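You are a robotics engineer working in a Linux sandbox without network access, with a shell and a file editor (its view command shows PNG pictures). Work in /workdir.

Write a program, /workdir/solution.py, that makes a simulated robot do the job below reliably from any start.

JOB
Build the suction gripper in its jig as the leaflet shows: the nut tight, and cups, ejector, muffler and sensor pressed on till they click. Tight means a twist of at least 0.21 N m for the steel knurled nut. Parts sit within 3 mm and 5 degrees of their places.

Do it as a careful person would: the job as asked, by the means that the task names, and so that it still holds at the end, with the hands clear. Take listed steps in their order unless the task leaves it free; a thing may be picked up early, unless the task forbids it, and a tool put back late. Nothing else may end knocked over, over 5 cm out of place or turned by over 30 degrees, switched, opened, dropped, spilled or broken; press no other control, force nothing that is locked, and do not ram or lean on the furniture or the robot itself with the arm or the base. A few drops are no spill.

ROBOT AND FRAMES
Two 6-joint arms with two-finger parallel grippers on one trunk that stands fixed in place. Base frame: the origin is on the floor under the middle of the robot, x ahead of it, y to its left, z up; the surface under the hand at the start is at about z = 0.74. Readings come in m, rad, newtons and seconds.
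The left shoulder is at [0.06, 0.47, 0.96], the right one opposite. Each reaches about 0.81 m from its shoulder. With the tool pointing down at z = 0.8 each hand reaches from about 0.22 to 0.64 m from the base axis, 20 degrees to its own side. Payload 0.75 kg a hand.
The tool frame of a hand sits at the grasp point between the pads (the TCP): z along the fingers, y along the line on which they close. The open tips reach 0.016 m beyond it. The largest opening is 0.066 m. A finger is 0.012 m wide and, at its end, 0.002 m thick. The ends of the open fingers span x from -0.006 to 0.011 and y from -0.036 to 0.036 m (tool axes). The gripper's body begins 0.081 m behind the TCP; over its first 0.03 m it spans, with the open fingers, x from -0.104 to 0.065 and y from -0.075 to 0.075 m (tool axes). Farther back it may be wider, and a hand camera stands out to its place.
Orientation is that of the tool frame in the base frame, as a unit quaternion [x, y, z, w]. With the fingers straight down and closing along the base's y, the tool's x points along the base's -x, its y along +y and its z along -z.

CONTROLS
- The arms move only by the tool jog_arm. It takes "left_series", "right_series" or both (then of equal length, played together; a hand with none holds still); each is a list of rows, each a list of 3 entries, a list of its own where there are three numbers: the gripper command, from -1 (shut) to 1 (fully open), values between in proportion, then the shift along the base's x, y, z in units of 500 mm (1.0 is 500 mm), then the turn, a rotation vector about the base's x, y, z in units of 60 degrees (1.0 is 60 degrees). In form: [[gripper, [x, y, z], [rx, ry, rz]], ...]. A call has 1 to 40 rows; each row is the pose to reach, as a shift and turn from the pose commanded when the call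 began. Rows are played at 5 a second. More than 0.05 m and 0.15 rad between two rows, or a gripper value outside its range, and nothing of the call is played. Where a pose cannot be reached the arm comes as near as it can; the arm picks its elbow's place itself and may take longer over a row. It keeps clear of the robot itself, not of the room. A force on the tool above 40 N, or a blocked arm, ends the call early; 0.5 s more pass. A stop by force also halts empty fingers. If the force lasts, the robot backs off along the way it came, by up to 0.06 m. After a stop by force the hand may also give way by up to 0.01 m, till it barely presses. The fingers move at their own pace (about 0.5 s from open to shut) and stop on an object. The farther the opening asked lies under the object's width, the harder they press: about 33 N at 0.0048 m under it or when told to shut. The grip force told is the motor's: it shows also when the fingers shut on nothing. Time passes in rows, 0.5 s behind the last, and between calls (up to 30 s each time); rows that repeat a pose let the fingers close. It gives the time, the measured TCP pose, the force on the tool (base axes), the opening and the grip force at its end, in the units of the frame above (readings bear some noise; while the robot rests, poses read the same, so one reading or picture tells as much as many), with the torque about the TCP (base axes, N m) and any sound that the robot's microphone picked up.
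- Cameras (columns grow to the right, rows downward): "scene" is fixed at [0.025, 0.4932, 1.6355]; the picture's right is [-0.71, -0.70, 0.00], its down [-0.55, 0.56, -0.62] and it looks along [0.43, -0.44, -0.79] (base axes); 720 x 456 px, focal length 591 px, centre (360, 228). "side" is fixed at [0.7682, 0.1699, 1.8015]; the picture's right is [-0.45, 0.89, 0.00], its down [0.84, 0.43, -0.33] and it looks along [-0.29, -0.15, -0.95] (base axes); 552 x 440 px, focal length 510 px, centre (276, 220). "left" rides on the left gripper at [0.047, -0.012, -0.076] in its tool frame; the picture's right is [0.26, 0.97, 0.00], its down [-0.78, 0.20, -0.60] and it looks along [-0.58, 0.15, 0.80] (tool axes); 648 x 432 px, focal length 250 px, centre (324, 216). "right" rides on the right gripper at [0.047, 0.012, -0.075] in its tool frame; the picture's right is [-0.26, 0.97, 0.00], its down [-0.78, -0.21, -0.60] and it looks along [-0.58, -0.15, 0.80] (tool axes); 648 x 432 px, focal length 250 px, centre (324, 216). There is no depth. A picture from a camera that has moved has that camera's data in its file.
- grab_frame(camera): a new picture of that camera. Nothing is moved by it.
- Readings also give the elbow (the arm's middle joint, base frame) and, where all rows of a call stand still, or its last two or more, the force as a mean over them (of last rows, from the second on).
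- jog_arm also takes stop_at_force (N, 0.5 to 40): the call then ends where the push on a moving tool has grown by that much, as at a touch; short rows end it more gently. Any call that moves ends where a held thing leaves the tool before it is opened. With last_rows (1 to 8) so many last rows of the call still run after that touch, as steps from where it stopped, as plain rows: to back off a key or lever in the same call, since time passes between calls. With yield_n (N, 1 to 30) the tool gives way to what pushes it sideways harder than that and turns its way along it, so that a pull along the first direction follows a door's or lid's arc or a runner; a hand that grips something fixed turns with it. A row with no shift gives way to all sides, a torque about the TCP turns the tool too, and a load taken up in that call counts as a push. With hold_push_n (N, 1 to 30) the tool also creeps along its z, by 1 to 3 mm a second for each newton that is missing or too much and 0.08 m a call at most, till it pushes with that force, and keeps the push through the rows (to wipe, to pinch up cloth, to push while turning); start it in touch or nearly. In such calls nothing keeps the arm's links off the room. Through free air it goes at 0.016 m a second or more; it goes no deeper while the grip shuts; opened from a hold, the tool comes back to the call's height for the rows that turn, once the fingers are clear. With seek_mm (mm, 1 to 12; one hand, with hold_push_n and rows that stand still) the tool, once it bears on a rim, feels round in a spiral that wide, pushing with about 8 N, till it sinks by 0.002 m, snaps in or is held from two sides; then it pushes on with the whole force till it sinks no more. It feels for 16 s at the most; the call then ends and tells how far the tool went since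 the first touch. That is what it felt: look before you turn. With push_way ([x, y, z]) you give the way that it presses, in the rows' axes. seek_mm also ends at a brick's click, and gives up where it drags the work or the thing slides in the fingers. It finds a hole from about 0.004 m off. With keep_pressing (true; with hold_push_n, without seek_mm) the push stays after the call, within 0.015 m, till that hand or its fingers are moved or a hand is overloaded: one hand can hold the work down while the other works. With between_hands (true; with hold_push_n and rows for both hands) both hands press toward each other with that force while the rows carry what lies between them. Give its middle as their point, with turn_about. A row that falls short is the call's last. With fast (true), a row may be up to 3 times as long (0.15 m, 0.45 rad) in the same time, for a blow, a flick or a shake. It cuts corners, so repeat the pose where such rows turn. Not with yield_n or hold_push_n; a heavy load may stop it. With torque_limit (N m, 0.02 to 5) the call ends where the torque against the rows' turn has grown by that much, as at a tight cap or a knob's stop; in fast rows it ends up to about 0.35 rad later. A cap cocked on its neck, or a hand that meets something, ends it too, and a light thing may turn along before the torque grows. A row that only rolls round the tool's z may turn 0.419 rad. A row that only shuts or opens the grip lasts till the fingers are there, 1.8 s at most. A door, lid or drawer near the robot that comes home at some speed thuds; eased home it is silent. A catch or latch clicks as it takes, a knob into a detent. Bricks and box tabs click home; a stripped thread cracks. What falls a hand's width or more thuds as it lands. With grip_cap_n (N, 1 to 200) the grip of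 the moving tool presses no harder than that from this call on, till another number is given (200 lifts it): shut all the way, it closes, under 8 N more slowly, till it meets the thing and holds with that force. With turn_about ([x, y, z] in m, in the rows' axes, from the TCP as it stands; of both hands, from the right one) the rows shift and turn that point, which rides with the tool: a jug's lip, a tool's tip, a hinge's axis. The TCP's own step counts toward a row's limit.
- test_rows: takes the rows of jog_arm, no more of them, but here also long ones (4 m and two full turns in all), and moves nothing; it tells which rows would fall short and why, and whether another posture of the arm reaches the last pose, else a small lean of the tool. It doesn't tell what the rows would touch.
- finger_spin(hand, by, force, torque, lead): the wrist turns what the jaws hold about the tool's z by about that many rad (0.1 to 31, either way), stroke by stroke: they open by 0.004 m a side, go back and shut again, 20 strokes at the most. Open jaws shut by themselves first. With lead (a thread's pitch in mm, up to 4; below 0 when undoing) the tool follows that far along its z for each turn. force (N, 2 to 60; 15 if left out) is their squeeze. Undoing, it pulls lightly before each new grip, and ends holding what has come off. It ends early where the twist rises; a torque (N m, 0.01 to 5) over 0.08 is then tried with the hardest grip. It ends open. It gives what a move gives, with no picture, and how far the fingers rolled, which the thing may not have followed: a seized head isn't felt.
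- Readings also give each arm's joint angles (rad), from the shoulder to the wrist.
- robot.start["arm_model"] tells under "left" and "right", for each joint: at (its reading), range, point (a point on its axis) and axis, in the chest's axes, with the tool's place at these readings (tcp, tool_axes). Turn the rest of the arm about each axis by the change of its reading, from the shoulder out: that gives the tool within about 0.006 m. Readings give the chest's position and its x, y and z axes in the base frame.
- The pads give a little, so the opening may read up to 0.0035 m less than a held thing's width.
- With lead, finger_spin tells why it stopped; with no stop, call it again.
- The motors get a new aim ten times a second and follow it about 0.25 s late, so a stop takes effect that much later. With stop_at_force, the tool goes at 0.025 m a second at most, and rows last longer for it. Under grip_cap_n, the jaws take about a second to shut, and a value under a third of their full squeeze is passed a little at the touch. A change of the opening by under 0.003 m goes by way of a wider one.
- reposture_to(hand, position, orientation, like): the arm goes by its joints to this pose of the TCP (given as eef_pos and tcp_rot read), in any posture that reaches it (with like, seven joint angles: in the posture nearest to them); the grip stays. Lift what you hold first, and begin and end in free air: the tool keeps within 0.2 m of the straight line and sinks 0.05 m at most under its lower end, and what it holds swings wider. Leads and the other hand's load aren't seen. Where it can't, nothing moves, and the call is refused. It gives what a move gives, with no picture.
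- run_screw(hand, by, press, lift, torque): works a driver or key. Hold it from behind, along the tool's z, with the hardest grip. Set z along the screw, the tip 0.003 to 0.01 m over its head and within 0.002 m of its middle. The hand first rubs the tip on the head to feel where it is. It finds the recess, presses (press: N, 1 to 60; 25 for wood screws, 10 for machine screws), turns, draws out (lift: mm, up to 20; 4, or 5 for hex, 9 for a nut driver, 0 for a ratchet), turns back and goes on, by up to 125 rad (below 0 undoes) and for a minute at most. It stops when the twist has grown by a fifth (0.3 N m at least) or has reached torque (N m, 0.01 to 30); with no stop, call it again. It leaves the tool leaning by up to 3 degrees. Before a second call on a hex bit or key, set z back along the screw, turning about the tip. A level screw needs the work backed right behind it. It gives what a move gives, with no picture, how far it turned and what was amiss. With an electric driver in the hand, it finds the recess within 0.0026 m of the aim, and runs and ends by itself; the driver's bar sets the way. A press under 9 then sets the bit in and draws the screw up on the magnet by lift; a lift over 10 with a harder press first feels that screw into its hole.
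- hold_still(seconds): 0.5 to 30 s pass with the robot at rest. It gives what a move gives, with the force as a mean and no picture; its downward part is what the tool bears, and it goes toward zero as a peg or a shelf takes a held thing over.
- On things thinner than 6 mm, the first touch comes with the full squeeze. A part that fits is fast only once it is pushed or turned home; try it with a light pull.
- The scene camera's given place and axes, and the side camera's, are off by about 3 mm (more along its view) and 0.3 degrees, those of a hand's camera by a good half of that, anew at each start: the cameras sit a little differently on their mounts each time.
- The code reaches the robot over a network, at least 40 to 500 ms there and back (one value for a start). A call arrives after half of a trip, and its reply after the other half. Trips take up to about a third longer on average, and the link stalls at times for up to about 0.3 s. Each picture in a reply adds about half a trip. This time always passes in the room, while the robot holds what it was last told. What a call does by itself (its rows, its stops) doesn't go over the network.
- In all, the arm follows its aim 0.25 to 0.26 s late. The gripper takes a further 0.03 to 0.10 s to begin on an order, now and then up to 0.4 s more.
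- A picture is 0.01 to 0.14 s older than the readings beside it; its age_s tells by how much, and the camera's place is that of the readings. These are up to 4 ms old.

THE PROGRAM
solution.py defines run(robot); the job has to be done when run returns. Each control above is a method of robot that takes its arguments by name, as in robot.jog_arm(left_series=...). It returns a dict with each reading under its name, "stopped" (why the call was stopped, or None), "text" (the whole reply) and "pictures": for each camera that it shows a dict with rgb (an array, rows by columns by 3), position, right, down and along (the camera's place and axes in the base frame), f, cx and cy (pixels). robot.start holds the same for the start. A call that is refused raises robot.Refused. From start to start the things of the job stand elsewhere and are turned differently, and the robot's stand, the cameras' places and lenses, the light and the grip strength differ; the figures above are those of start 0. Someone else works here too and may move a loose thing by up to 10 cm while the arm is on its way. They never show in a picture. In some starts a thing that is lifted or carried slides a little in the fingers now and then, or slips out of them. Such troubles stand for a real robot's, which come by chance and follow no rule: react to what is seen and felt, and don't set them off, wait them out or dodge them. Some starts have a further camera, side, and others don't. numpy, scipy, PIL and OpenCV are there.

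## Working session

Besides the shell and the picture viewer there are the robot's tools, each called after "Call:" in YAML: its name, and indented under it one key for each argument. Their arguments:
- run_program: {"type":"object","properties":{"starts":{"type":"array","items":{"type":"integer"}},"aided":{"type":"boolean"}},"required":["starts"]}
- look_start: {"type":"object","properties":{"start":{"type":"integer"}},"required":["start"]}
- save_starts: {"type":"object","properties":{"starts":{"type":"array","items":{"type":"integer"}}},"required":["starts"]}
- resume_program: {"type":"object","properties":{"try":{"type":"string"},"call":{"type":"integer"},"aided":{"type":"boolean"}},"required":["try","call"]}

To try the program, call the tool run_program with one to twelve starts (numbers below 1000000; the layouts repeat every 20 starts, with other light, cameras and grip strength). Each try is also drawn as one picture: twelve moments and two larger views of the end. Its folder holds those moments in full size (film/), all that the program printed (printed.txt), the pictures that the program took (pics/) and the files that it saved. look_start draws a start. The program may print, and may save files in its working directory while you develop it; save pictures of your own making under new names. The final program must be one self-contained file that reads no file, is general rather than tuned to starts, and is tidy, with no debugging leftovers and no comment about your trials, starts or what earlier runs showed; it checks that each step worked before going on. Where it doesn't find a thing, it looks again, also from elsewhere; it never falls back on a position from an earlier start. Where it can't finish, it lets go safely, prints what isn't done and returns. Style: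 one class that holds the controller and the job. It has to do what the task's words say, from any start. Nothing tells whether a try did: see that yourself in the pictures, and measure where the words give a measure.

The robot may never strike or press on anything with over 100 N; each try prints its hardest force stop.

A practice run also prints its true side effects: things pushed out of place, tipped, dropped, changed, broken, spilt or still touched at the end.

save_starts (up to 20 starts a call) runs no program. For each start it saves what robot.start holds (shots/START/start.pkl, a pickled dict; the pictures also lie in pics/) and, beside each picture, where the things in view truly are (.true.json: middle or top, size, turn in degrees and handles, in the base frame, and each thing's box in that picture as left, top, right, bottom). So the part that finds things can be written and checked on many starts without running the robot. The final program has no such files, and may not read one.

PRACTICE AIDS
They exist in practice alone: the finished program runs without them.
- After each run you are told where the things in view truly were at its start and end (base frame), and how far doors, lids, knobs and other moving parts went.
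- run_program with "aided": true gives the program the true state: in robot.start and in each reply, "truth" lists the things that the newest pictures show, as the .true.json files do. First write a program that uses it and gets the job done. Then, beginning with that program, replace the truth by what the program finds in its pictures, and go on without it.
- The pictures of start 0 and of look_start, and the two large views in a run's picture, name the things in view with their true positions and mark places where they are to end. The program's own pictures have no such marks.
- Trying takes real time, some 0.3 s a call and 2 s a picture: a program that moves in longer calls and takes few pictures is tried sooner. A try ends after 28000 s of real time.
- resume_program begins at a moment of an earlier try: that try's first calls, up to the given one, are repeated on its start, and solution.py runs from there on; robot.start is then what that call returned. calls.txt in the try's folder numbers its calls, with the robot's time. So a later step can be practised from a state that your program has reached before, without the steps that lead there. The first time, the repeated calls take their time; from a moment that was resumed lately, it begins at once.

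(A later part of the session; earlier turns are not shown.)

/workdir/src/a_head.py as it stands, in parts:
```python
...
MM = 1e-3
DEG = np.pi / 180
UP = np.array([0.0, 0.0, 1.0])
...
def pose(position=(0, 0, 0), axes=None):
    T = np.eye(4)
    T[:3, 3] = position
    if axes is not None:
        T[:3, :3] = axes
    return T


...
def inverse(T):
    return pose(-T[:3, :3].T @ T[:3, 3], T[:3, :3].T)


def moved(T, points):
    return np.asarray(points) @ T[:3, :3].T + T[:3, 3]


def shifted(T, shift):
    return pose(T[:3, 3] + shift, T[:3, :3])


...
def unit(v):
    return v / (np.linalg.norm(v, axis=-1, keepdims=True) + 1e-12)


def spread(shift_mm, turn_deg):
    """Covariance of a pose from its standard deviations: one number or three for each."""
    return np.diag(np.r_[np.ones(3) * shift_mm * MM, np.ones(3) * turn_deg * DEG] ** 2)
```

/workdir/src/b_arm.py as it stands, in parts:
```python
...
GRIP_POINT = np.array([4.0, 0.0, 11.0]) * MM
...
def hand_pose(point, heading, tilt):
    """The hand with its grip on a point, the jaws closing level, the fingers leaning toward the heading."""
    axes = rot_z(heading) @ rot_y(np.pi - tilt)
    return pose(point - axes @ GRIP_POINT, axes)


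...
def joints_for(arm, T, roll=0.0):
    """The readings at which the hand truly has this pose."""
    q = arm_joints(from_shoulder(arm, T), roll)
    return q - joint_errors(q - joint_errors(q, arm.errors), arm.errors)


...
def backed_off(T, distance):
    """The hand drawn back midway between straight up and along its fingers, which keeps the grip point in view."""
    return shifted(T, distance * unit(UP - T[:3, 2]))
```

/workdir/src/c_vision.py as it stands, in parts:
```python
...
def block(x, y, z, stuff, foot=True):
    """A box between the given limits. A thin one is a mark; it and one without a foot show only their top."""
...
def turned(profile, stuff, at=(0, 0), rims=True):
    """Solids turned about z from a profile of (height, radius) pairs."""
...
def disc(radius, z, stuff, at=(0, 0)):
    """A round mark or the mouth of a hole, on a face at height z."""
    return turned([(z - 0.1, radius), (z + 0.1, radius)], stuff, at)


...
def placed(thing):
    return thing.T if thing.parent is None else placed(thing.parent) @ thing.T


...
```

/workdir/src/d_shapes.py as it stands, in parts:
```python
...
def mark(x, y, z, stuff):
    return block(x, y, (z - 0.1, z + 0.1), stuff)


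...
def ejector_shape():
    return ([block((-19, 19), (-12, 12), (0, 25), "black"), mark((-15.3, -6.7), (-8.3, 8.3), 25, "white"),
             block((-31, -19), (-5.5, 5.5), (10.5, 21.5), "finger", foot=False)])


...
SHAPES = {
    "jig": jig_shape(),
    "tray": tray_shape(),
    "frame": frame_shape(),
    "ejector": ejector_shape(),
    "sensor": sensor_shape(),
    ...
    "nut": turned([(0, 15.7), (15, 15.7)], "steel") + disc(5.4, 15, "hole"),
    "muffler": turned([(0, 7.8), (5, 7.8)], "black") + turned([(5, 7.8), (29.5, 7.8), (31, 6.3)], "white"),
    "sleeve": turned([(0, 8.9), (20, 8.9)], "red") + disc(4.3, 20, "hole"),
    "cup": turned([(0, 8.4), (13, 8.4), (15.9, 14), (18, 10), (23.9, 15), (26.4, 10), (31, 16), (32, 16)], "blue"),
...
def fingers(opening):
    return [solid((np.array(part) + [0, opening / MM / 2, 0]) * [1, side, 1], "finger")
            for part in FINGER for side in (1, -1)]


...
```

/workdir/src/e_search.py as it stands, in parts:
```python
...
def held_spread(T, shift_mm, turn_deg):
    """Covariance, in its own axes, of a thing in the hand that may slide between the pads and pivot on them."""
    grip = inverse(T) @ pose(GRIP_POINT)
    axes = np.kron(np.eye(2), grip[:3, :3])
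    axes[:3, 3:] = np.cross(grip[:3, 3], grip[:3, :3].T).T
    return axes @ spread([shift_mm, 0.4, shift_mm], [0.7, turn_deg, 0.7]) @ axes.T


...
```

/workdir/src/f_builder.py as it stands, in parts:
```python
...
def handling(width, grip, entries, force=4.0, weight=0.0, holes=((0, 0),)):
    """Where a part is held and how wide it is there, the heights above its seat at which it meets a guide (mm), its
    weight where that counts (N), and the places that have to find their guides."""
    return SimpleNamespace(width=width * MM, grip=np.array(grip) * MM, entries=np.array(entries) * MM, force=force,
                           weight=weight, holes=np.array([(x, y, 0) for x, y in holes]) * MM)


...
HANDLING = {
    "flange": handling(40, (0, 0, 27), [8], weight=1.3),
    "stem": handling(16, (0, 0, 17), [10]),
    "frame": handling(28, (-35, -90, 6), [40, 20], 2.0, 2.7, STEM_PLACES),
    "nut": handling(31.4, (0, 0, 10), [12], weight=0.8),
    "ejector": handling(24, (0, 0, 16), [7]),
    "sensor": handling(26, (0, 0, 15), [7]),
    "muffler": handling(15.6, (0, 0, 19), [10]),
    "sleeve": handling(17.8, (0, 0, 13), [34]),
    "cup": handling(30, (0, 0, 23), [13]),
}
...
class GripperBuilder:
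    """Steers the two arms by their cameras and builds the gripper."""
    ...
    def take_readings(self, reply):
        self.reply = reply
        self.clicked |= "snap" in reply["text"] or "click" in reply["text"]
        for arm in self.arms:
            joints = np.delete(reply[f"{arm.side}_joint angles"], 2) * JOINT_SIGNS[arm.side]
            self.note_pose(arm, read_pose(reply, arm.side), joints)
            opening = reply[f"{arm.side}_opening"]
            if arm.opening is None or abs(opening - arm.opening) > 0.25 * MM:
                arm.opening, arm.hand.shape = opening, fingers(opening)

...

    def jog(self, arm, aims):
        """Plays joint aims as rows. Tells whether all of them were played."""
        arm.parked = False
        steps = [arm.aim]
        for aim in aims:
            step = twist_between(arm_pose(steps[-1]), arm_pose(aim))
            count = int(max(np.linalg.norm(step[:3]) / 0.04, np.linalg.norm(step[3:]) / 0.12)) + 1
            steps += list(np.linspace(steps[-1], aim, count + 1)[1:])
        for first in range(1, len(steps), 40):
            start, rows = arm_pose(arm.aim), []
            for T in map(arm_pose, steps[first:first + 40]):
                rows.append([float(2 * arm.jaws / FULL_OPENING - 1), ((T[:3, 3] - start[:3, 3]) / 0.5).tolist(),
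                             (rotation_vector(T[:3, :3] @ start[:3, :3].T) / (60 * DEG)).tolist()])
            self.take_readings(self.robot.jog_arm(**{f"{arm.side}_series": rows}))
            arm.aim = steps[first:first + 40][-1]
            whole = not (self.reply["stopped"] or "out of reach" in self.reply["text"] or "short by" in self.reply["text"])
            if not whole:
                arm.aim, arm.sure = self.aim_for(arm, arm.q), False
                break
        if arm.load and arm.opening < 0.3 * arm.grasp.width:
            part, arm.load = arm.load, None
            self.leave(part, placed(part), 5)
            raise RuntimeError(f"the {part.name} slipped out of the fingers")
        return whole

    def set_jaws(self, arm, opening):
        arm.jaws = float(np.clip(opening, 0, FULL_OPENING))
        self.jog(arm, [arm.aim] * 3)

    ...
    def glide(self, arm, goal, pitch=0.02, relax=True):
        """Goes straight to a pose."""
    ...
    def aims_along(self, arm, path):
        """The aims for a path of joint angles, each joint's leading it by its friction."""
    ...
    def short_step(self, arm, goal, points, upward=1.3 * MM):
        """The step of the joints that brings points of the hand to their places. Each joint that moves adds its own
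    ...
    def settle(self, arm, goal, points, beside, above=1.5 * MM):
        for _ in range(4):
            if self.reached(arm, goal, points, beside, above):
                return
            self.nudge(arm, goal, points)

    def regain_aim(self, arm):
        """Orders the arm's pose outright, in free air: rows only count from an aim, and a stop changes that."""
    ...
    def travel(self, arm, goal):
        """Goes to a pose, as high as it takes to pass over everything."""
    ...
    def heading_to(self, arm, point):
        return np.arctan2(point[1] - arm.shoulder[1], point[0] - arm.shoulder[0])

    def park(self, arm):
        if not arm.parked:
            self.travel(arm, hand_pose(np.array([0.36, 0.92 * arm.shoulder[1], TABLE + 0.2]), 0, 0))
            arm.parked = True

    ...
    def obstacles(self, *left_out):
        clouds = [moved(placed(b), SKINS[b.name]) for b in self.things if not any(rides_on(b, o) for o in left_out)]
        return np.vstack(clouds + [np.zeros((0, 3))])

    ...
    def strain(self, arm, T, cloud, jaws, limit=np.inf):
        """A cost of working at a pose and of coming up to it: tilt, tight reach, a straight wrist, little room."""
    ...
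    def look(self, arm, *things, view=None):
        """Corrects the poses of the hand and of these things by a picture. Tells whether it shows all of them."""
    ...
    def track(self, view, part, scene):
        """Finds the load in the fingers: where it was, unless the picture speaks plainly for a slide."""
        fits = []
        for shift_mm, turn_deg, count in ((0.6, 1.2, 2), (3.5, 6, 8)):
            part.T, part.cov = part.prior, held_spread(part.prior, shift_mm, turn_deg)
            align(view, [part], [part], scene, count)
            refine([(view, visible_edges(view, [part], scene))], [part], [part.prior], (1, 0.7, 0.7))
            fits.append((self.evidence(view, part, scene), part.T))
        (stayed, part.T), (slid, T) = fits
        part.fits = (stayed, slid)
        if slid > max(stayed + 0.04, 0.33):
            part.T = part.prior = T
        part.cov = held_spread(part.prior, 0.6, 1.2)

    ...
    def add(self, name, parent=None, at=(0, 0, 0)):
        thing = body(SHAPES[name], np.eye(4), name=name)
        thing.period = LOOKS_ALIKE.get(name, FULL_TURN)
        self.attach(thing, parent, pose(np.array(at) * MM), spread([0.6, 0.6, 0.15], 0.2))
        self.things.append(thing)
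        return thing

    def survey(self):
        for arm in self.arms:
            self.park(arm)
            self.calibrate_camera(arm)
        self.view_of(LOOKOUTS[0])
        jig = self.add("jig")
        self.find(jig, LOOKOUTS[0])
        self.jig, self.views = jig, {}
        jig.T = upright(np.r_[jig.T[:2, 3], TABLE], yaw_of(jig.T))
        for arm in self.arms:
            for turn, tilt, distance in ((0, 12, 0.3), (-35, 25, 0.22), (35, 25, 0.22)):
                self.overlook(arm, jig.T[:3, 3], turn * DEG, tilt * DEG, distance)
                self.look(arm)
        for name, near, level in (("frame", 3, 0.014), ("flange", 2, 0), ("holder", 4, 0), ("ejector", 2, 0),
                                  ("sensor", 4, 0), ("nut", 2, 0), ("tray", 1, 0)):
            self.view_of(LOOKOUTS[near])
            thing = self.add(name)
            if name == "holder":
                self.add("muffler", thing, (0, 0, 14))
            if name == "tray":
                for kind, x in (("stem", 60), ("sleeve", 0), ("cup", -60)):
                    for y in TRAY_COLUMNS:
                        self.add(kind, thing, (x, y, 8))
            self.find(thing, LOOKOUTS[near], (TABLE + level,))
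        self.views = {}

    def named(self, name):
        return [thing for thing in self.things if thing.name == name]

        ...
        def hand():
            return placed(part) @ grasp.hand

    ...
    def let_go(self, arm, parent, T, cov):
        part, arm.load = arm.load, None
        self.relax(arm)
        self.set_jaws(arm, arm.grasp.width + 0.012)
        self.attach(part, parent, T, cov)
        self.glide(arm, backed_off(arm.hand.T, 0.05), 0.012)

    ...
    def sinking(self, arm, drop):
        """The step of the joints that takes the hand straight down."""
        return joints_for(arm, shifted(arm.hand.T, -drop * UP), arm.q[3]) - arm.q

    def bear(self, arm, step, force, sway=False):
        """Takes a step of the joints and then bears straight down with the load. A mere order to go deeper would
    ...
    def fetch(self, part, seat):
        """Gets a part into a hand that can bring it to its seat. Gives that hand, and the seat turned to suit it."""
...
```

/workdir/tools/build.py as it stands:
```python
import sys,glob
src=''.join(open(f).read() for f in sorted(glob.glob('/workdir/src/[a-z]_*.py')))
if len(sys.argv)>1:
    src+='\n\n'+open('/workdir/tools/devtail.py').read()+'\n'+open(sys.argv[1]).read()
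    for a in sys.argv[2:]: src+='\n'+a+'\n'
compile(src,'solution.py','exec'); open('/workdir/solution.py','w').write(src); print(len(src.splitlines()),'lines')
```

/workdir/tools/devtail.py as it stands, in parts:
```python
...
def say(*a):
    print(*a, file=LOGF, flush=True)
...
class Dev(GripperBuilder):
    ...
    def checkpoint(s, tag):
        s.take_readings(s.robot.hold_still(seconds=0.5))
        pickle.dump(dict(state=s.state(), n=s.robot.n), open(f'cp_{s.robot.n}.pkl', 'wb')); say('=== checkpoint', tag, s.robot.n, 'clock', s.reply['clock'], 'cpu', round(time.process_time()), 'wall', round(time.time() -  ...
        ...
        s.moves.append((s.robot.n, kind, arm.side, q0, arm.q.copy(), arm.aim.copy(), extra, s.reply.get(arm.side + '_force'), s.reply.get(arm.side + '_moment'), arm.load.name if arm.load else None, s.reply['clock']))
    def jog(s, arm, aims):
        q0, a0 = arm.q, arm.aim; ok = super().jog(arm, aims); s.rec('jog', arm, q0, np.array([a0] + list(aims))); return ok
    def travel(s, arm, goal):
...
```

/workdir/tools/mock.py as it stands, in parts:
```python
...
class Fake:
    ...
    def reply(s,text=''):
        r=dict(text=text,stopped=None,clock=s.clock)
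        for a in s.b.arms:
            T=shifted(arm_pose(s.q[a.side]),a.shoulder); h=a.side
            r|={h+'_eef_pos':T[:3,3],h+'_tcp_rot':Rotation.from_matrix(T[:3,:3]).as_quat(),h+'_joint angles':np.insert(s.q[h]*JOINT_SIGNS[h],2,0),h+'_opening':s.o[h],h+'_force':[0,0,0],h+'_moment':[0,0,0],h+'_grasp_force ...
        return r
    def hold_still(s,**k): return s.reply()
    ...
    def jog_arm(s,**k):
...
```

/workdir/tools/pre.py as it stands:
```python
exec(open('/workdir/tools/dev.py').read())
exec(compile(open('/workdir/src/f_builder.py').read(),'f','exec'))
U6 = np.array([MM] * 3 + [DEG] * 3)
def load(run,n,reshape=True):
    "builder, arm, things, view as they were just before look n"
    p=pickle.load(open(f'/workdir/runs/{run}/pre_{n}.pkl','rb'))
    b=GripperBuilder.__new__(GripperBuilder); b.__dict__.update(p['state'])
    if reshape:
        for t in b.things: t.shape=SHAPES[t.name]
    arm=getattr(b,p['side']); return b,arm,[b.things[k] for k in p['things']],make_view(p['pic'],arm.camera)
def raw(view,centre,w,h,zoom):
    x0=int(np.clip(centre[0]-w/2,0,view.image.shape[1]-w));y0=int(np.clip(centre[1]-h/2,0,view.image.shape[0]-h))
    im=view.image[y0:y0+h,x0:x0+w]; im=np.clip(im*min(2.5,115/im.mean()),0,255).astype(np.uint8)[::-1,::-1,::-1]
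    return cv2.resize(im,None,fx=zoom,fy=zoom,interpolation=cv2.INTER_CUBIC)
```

View /workdir/v/a.png

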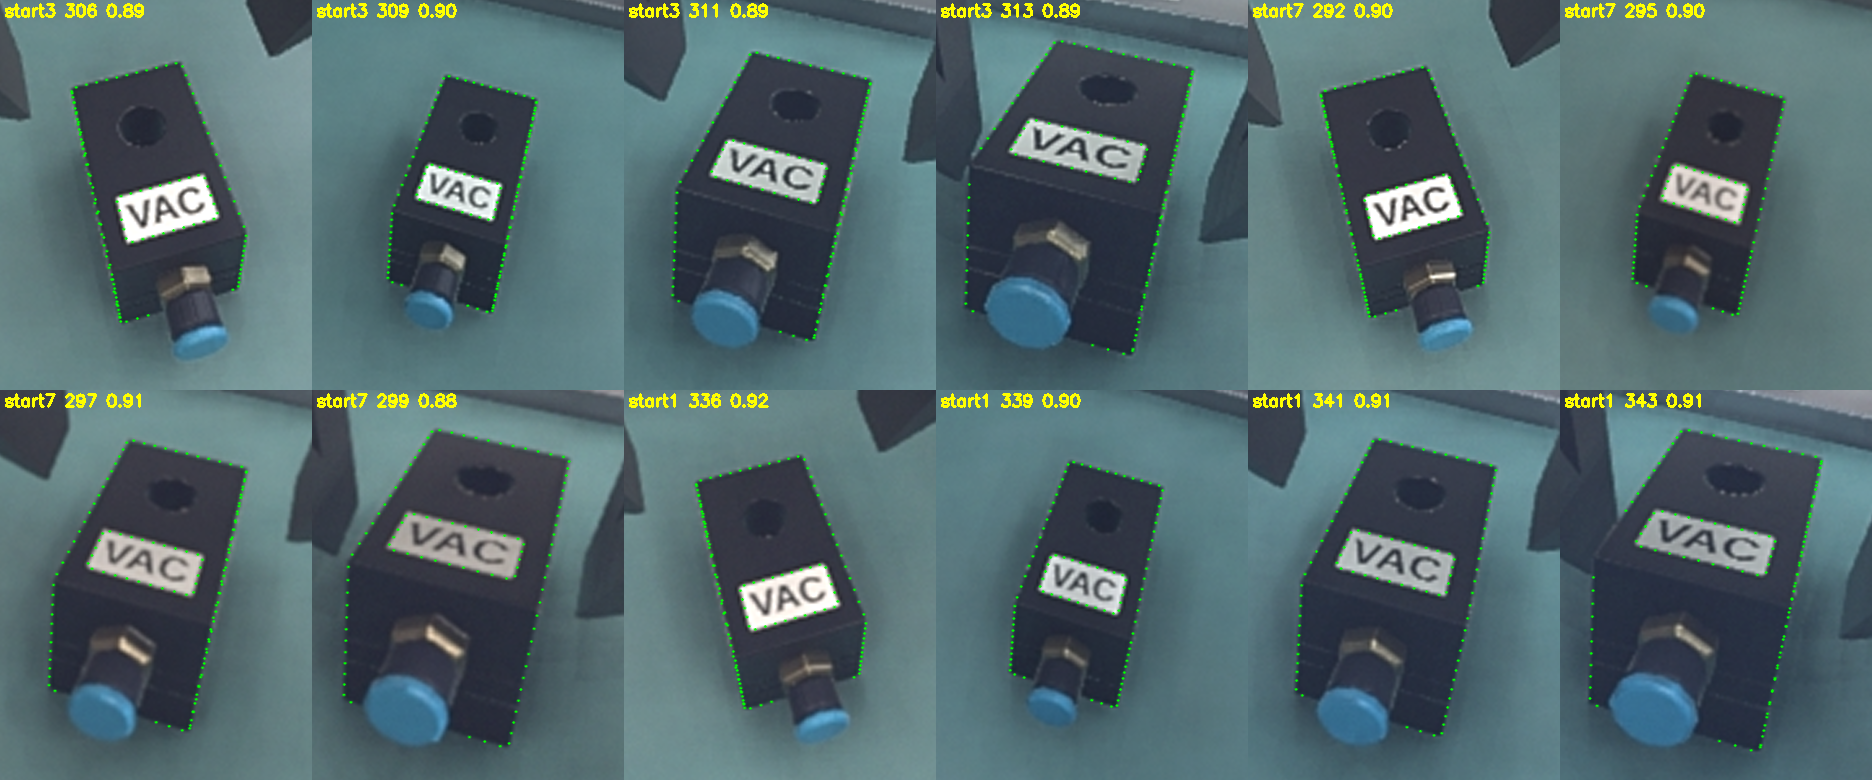

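```bash
cd /workdir; python3 - <<'E'
import re
def sub(f,a,b,n=1):
    s=open(f).read(); assert s.count(a)>=1,(f,a); open(f,'w').write(s.replace(a,b) if n==0 else s.replace(a,b,n))
d='src/d_shapes.py'
sub(d,'''block((-19, 19), (-12, 12), (0, 25), "black"), mark((-15.3, -6.7), (-8.3, 8.3), 25, "white")''','''block((-18.65, 18.65), (-11.8, 11.8), (0, 25), "black"), mark((-14.9, -6.5), (-8.2, 8.2), 25, "white")''')
sub(d,'''    "muffler": turned([(0, 7.8), (5, 7.8)], "black") + turned([(5, 7.8), (29.5, 7.8), (31, 6.3)], "white"),
    "sleeve": turned([(0, 8.9), (20, 8.9)], "red") + disc(4.3, 20, "hole"),''','''    "muffler": (turned([(0, 3), (1.2, 3.85), (12, 3.85), (12, 7.6), (17.4, 7.6)], "black")
                + turned([(17.4, 7.5), (39.8, 7.5), (42.1, 6.1)], "steel")),
    "sleeve": turned([(0, 8.85), (19.6, 8.85)], "red") + disc(4.4, 19.6, "hole"),''')
f='src/f_builder.py'
sub(f,'''"muffler": handling(15.6, (0, 0, 19), [10]),
    "sleeve": handling(17.8, (0, 0, 13), [34]),
    "cup": handling(30, (0, 0, 23), [13]),''','''"muffler": handling(15, (0, 0, 30), [12]),
    "sleeve": handling(17.8, (0, 0, 13), [32]),
    "cup": handling(30, (0, 0, 23), [12]),''')
sub(f,'self.add("muffler", thing, (0, 0, 14))','self.add("muffler", thing, (0, 0, 2))')
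sub(f,'''self.clicked |= "snap" in reply["text"] or "click" in reply["text"]''','''self.clicked |= any(sound in reply["text"] for sound in ("snap", "click", "heard: pop"))''')
sub(f,'''        for shift_mm, turn_deg, count in ((0.6, 1.2, 2), (3.5, 6, 8)):
            part.T, part.cov = part.prior, held_spread(part.prior, shift_mm, turn_deg)
''','''        for shift_mm, turn_deg, slide_mm, count in ((0.6, 1.2, 0, 2), (0.8, 6, 4, 8)):
            part.T, part.cov = part.prior, held_spread(part.prior, shift_mm, turn_deg)
            part.cov[:3, :3] += np.outer(placed(part)[2, :3], placed(part)[2, :3]) * (slide_mm * MM) ** 2
''')
E
cat > /tmp/a5.py <<'E'
exec(open('/workdir/tools/pre.py').read())
np.set_printoptions(precision=1,suppress=True,linewidth=250)
b=GripperBuilder.__new__(GripperBuilder); b.__dict__.update(pickle.load(open('/workdir/runs/025_start3/cp_284.pkl','rb'))['state'])
nut=b.named('nut')[0]; cloud=b.obstacles(nut); jaws=fingers(0.0434)
for arm in b.arms:
  for z in (52+11,):
    p=moved(b.jig.T,np.array([0,0,z])*MM)
    for tilt in (22,26,30,34,38,42):
        hs=np.arange(80,-81,-10)
        print(arm.side,z,tilt,np.array([b.strain(arm,hand_pose(p,b.heading_to(arm,p)+h*DEG,tilt*DEG),cloud,jaws) for h in hs]))
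    for h in (50,25,0,-25,-50): print(np.round(joints_for(arm,hand_pose(p,b.heading_to(arm,p)+h*DEG,30*DEG)),2).tolist())
E
python3 /tmp/a5.py; ls runs/025_start*/cp_*
```

```text
left 63 22 [inf inf inf inf inf 5.3 4.  3.4 3.2 3.5 4.2 5.6 inf inf inf inf inf]
left 63 26 [inf inf inf inf 5.3 3.6 2.7 2.3 2.2 2.4 2.8 3.8 5.7 inf inf inf inf]
left 63 30 [inf inf inf 6.6 4.1 2.9 2.2 1.8 1.6 1.8 2.3 3.1 4.5 7.3 inf inf inf]
left 63 34 [inf inf inf 5.6 3.6 2.7 1.9 1.4 1.3 1.5 2.  2.8 3.9 6.2 inf inf inf]
left 63 38 [inf inf inf 5.  3.6 2.7 1.9 1.4 1.1 1.5 2.1 2.8 3.8 5.6 inf inf inf]
left 63 42 [inf inf 8.4 5.  3.8 3.1 2.2 1.7 1.4 2.7 4.9 5.5 5.4 5.3 inf inf inf]
[-0.88, 1.08, 0.7, 0.47, 1.11, -1.19]
[-0.82, 0.92, 1.01, 0.33, 0.77, -0.72]
[-0.74, 0.88, 1.09, -0.03, 0.65, -0.0]
[-0.66, 0.93, 0.99, -0.37, 0.8, 0.7]
[-0.61, 1.1, 0.66, -0.49, 1.15, 1.14]
right 63 22 [inf inf inf inf inf inf inf inf inf inf inf inf inf inf inf inf inf]
right 63 26 [inf inf inf inf inf inf inf inf inf inf inf inf inf inf inf inf inf]
right 63 30 [inf inf inf inf inf inf inf inf 6.6 inf inf inf inf inf inf inf inf]
right 63 34 [inf inf inf inf inf inf 5.8 4.5 4.2 4.7 6.1 inf inf inf inf inf inf]
right 63 38 [inf inf inf inf inf 6.4 4.3 3.2 3.  3.4 4.5 6.7 inf inf inf inf inf]
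right 63 42 [inf inf inf inf inf 7.8 6.2 2.8 2.5 3.  3.9 5.6 inf inf inf inf inf]
[0.72, 1.34, 0.19, 0.36, 1.33, -0.99]
[0.77, 1.21, 0.43, 0.2, 1.04, -0.55]
[0.84, 1.11, 0.65, -0.09, 0.87, 0.05]
[0.91, 1.21, 0.43, -0.37, 1.05, 0.64]
[0.97, 1.34, 0.19, -0.53, 1.34, 1.09]
runs/025_start12/cp_120.pkl
runs/025_start12/cp_147.pkl
runs/025_start12/cp_175.pkl
runs/025_start12/cp_203.pkl
runs/025_start12/cp_233.pkl
runs/025_start12/cp_290.pkl
runs/025_start12/cp_335.pkl
runs/025_start12/cp_38.pkl
runs/025_start12/cp_75.pkl
runs/025_start3/cp_131.pkl
runs/025_start3/cp_177.pkl
runs/025_start3/cp_205.pkl
runs/025_start3/cp_231.pkl
runs/025_start3/cp_284.pkl
runs/025_start3/cp_343.pkl
runs/025_start3/cp_397.pkl
runs/025_start3/cp_44.pkl
runs/025_start3/cp_83.pkl
runs/025_start5/cp_119.pkl
runs/025_start5/cp_40.pkl
runs/025_start5/cp_70.pkl
runs/025_start7/cp_126.pkl
runs/025_start7/cp_176.pkl
runs/025_start7/cp_202.pkl
runs/025_start7/cp_226.pkl
runs/025_start7/cp_272.pkl
runs/025_start7/cp_318.pkl
runs/025_start7/cp_356.pkl
runs/025_start7/cp_40.pkl
runs/025_start7/cp_405.pkl
runs/025_start7/cp_469.pkl
runs/025_start7/cp_528.pkl
runs/025_start7/cp_76.pkl
```

```bash
cd /workdir; python3 - <<'E'
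def sub(f,a,b):
    s=open(f).read(); assert s.count(a)==1,(f,a,s.count(a)); open(f,'w').write(s.replace(a,b))
f='src/f_builder.py'
sub(f,'def jog(self, arm, aims):','def jog(self, arm, aims, **limits):')
sub(f,'self.robot.jog_arm(**{f"{arm.side}_series": rows})','self.robot.jog_arm(**{f"{arm.side}_series": rows}, **limits)')
sub(f,'if arm.load and arm.opening < 0.3 * arm.grasp.width:','if arm.load and (arm.opening < 0.3 * arm.grasp.width or "left the tool" in self.reply["text"]):')
sub('tools/devtail.py','''    def jog(s, arm, aims):
        q0, a0 = arm.q, arm.aim; ok = super().jog(arm, aims);''','''    def jog(s, arm, aims, **k):
        q0, a0 = arm.q, arm.aim; ok = super().jog(arm, aims, **k);''')
E
cat > exp7.py <<'E'
def job(b):
    nut=b.named('nut')[0]; nut.shape=SHAPES['nut']
    seat=b.jig.T@pose((0,0,0.052))
    arm,seat=b.fetch(nut,seat); b.seat=seat
    how=HANDLING['nut']
    b.travel(arm, backed_off(shifted(seat, 0.012*UP) @ inverse(nut.T), 0.04)); b.look(arm,nut)
    outward=unit(arm.hand.T[:3,2]*[1,1,0])
    over=lambda h: shifted(seat,(0.012+h)*UP-0.8*MM*outward)@inverse(nut.T)
    b.glide(arm,over(5*MM),0.005); b.look(arm,nut); holes=moved(nut.T,how.holes)
    b.settle(arm,over(5*MM),holes,1.3*MM,3.5*MM)
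    b.bear(arm,b.short_step(arm,over(-3*MM),holes,2*MM),2.4); b.look(arm,nut)
    b.bear(arm,b.sinking(arm,2*MM),3); b.look(arm,nut)
    b.checkpoint('on stud')
    def sweep(arm,point,tilt,h0,h1,tag,**k):
        path=[arm.q]
        for h in np.linspace(h0,h1,int(abs(h1-h0)/0.11)+2)[1:]: path.append(joints_for(arm,hand_pose(point,h,tilt),path[-1][3]))
        aims=b.aims_along(arm,path); ok=b.jog(arm,aims+aims[-1:],**k)
        say(b.robot.n,'sweep',tag,ok,'miss',(moved(arm.hand.T,GRIP_POINT)-point)*1e3,'qerr',((arm.q-path[-1])*1e3).round(0),'F',b.reply[arm.side+'_force'],'M',b.reply[arm.side+'_moment'],'open',round(arm.opening*1e3,1),'t',b.reply['clock']); return ok
    T=arm.hand.T; h=np.arctan2(-T[0,1],T[1,1]); tilt=np.arccos(-T[2,2])
    end=b.heading_to(arm,seat[:3,3])-(45 if arm is b.left else 22)*DEG
    sweep(arm,moved(T,GRIP_POINT)-3*MM*UP,tilt,h,end,'first'); b.look(arm,nut)
    local=pose((0,0,(inverse(b.jig.T)@placed(nut))[2,3]))
    b.let_go(arm,b.jig,local,spread([0.4,0.4,2],[1,1,0.1])); b.look(arm,nut)
    b.checkpoint('let go')
    if arm is not b.left: b.park(arm)
    arm=b.left; mid=b.heading_to(arm,seat[:3,3]); h0,h1,tilt=mid+45*DEG,mid-45*DEG,32*DEG
    def grip(): return np.r_[seat[:2,3],placed(nut)[2,3]+0.0105]
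    arm.jaws=0.0434
    b.travel(arm,backed_off(hand_pose(grip(),h0,tilt),0.04)); b.look(arm,nut)
    b.glide(arm,hand_pose(grip(),h0,tilt),0.006)
    limits=[0.15,0.3,0.45,None,None]
    for k in range(48):
        nut.prior=pose((0,0,nut.T[2,3])); b.look(arm,nut); b.settle(arm,hand_pose(grip(),h0,tilt),[GRIP_POINT],2*MM,2*MM)
        b.set_jaws(arm,0)
        z=placed(nut)[2,3]
        ok=sweep(arm,grip(),tilt,h0,h1,f'turn {k}',**({'torque_limit':limits[0]} if limits[0] else {}))
        if not ok or not limits[0]:
            r=b.robot.hold_still(seconds=0.5); say('   still',r['left_moment'],r['left_force']); limits.pop(0)
        b.set_jaws(arm,0.0434)
        if k%6==0 or not ok: b.look(arm,nut)
        if not limits: break
        T=arm.hand.T; h=np.arctan2(-T[0,1],T[1,1])
        if not ok:
            b.glide(arm,backed_off(T,0.03)); b.regain_aim(arm); b.glide(arm,hand_pose(grip(),h,tilt),0.006); b.checkpoint(f'stop {k}')
        sweep(arm,grip(),tilt,h,h0,'back')
        if k in (20,26): b.checkpoint(f'stroke {k}')
    b.glide(arm,backed_off(arm.hand.T,0.05)); b.look(arm,nut)
E
python3 tools/build.py exp7.py "RESUME='/workdir/runs/025_start3/cp_284.pkl'"; cat tools/mock.py | head -40; python3 tools/mock.py runs/025_start3/cp_284.pkl 2>&1 | tail -n 5; tail -n 5 /tmp/log.txt | cut -c1-200
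```

```text
1715 lines
# python3 tools/mock.py cp.pkl ... : runs the dev solution.py on an ideal robot without pictures, from checkpoints
import sys,os,pickle,time
os.chdir('/tmp'); src=open('/workdir/solution.py').read(); exec(compile(src,'solution.py','exec'))
class Fake:
    class Refused(Exception): pass
    def __init__(s): s.start={}; s.clock=0
    def reply(s,text=''):
        r=dict(text=text,stopped=None,clock=s.clock)
        for a in s.b.arms:
            T=shifted(arm_pose(s.q[a.side]),a.shoulder); h=a.side
            r|={h+'_eef_pos':T[:3,3],h+'_tcp_rot':Rotation.from_matrix(T[:3,:3]).as_quat(),h+'_joint angles':np.insert(s.q[h]*JOINT_SIGNS[h],2,0),h+'_opening':s.o[h],h+'_force':[0,0,0],h+'_moment':[0,0,0],h+'_grasp_force':0}
        return r
    def hold_still(s,**k): return s.reply()
    def reposture_to(s,**k): return s.reply()
    def jog_arm(s,**k):
        for a in s.b.arms:
            rows=k.get(a.side+'_series')
            if not rows: continue
            assert 1<=len(rows)<=40
            P=np.array([[0]*6]+[r[1]+r[2] for r in rows]); s.clock+=0.2*len(rows)+0.8
            assert np.linalg.norm(np.diff(P[:,:3],axis=0),axis=1).max()<=0.1 and all(-1<=r[0]<=1 for r in rows)
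            A=arm_pose(a.aim); q=s.q[a.side]
            for row in P[1:]:
                T=pose(A[:3,3]+row[:3]*0.5,Rotation.from_rotvec(row[3:]*60*DEG).as_matrix()@A[:3,:3])
                assert np.linalg.norm(wrist_place(T))<0.606,'out of reach'
                aim=arm_joints(T,q[3]); r=aim.copy()
                for _ in range(3): r=r+aim-s.b.aim_for(a,r)-a.bias
                d=drag_of(r-aim); q=np.clip(q,r-d,r+d)
            s.q[a.side]=q; w=0
            for t in s.b.things:
                if t.name in HANDLING and np.linalg.norm(moved(placed(t),HANDLING[t.name].grip)-moved(true_pose(a,q),GRIP_POINT))<0.006 or t is a.load: w=HANDLING[t.name].width-0.001
            s.o[a.side]=max(w,(rows[-1][0]+1)/2*FULL_OPENING)
        return s.reply('heard: snap' if s.b.pressing else '')
class Mock(Dev):
    pressing=False
    def picture(s,arm): return None
    def look(s,arm,*things,view=None):
        for t in things: t.seen=True; t.T=t.prior
        return True
    def press(s,*a,**k):
route right nut 6.8 final tilt [38. 38.] heading [105.    46.34] to [531.61  33.83 792.  ] cpu 1.1
=== on stud 297 clock 38 cpu 2
=== let go 301 clock 46 cpu 2
=== stroke 20 388 clock 303 cpu 3
=== stroke 26 412 clock 373 cpu 3
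493 jaws 0.0 -> 30.4 force 0
494 sweep turn 47 True miss [-0.25 -0.1  -0.38] qerr [-1.  0.  1.  1. -0. -1.] F [0, 0, 0] M [0, 0, 0] open 30.4 t 610.7999999999976
495 jaws 43.4 -> 43.4 force 0
496 sweep back True miss [-0.22 -0.17 -0.28] qerr [-1.  0.  1.  1. -0. -1.] F [0, 0, 0] M [0, 0, 0] open 43.4 t 616.5999999999975
497 glide left by [-13.78  -0.54  48.06] miss [-0.22 -0.13 -0.17] qerr [-1.  0.  1.  1. -0. -1.] F [0, 0, 0]
```

Call:
resume_program:
  try: "025_start3"
  call: 284
  aided: true

```text
start 3: the program ran to its end; ended at 1384 s after 318 calls; force stops 0; side effects: none; picture: runs/026_start3/film.png
truly, at the start (base frame, m): round tool flange middle [0.399, -0.139, 0.767], turned -58.0 degrees; orange gripper frame middle [0.63, -0.214, 0.761], turned -75.0 degrees; steel cup stem middle [0.53, 0.381, 0.779], turned -86.0 degrees; red spring sleeve middle [0.471, 0.378, 0.758], turned -86.0 degrees; steel cup stem middle [0.534, 0.327, 0.779], turned -86.0 degrees; red spring sleeve middle [0.474, 0.323, 0.758], turned -86.0 degrees; steel cup stem middle [0.538, 0.272, 0.779], turned -86.0 degrees; red spring sleeve middle [0.478, 0.268, 0.758], turned -86.0 degrees; steel cup stem middle [0.541, 0.217, 0.779], turned -86.0 degrees; red spring sleeve middle [0.481, 0.213, 0.758], turned -86.0 degrees; blue suction cup middle [0.411, 0.374, 0.764], turned -86.0 degrees; blue suction cup middle [0.414, 0.319, 0.764], turned -86.0 degrees; blue suction cup middle [0.418, 0.264, 0.764], turned -86.0 degrees; blue suction cup middle [0.421, 0.209, 0.764], turned -86.0 degrees; steel knurled nut middle [0.489, -0.233, 0.747], turned -94.0 degrees; black vacuum ejector middle [0.378, -0.301, 0.752], turned -67.0 degrees
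truly, at the end (base frame, m): round tool flange middle [0.535, 0.03, 0.777], turned -1.0 degrees; orange gripper frame middle [0.535, 0.03, 0.791], turned -91.0 degrees; steel cup stem middle [0.487, 0.12, 0.793], turned -125.0 degrees; red spring sleeve middle [0.47, 0.378, 0.758], turned -86.0 degrees; steel cup stem middle [0.583, 0.12, 0.793], turned -102.0 degrees; red spring sleeve middle [0.473, 0.323, 0.758], turned -86.0 degrees; steel cup stem middle [0.504, -0.06, 0.793], turned -134.0 degrees; red spring sleeve middle [0.477, 0.268, 0.758], turned -86.0 degrees; steel cup stem middle [0.566, -0.06, 0.793], turned -124.0 degrees; red spring sleeve middle [0.481, 0.213, 0.758], turned -86.0 degrees; blue suction cup middle [0.41, 0.374, 0.764], turned -86.0 degrees; blue suction cup middle [0.413, 0.319, 0.764], turned -86.0 degrees; blue suction cup middle [0.417, 0.264, 0.764], turned -86.0 degrees; blue suction cup middle [0.421, 0.209, 0.764], turned -86.0 degrees; steel knurled nut middle [0.535, 0.03, 0.799], turned 175.0 degrees; black vacuum ejector middle [0.378, -0.301, 0.752], turned -67.0 degrees
calls 602
```

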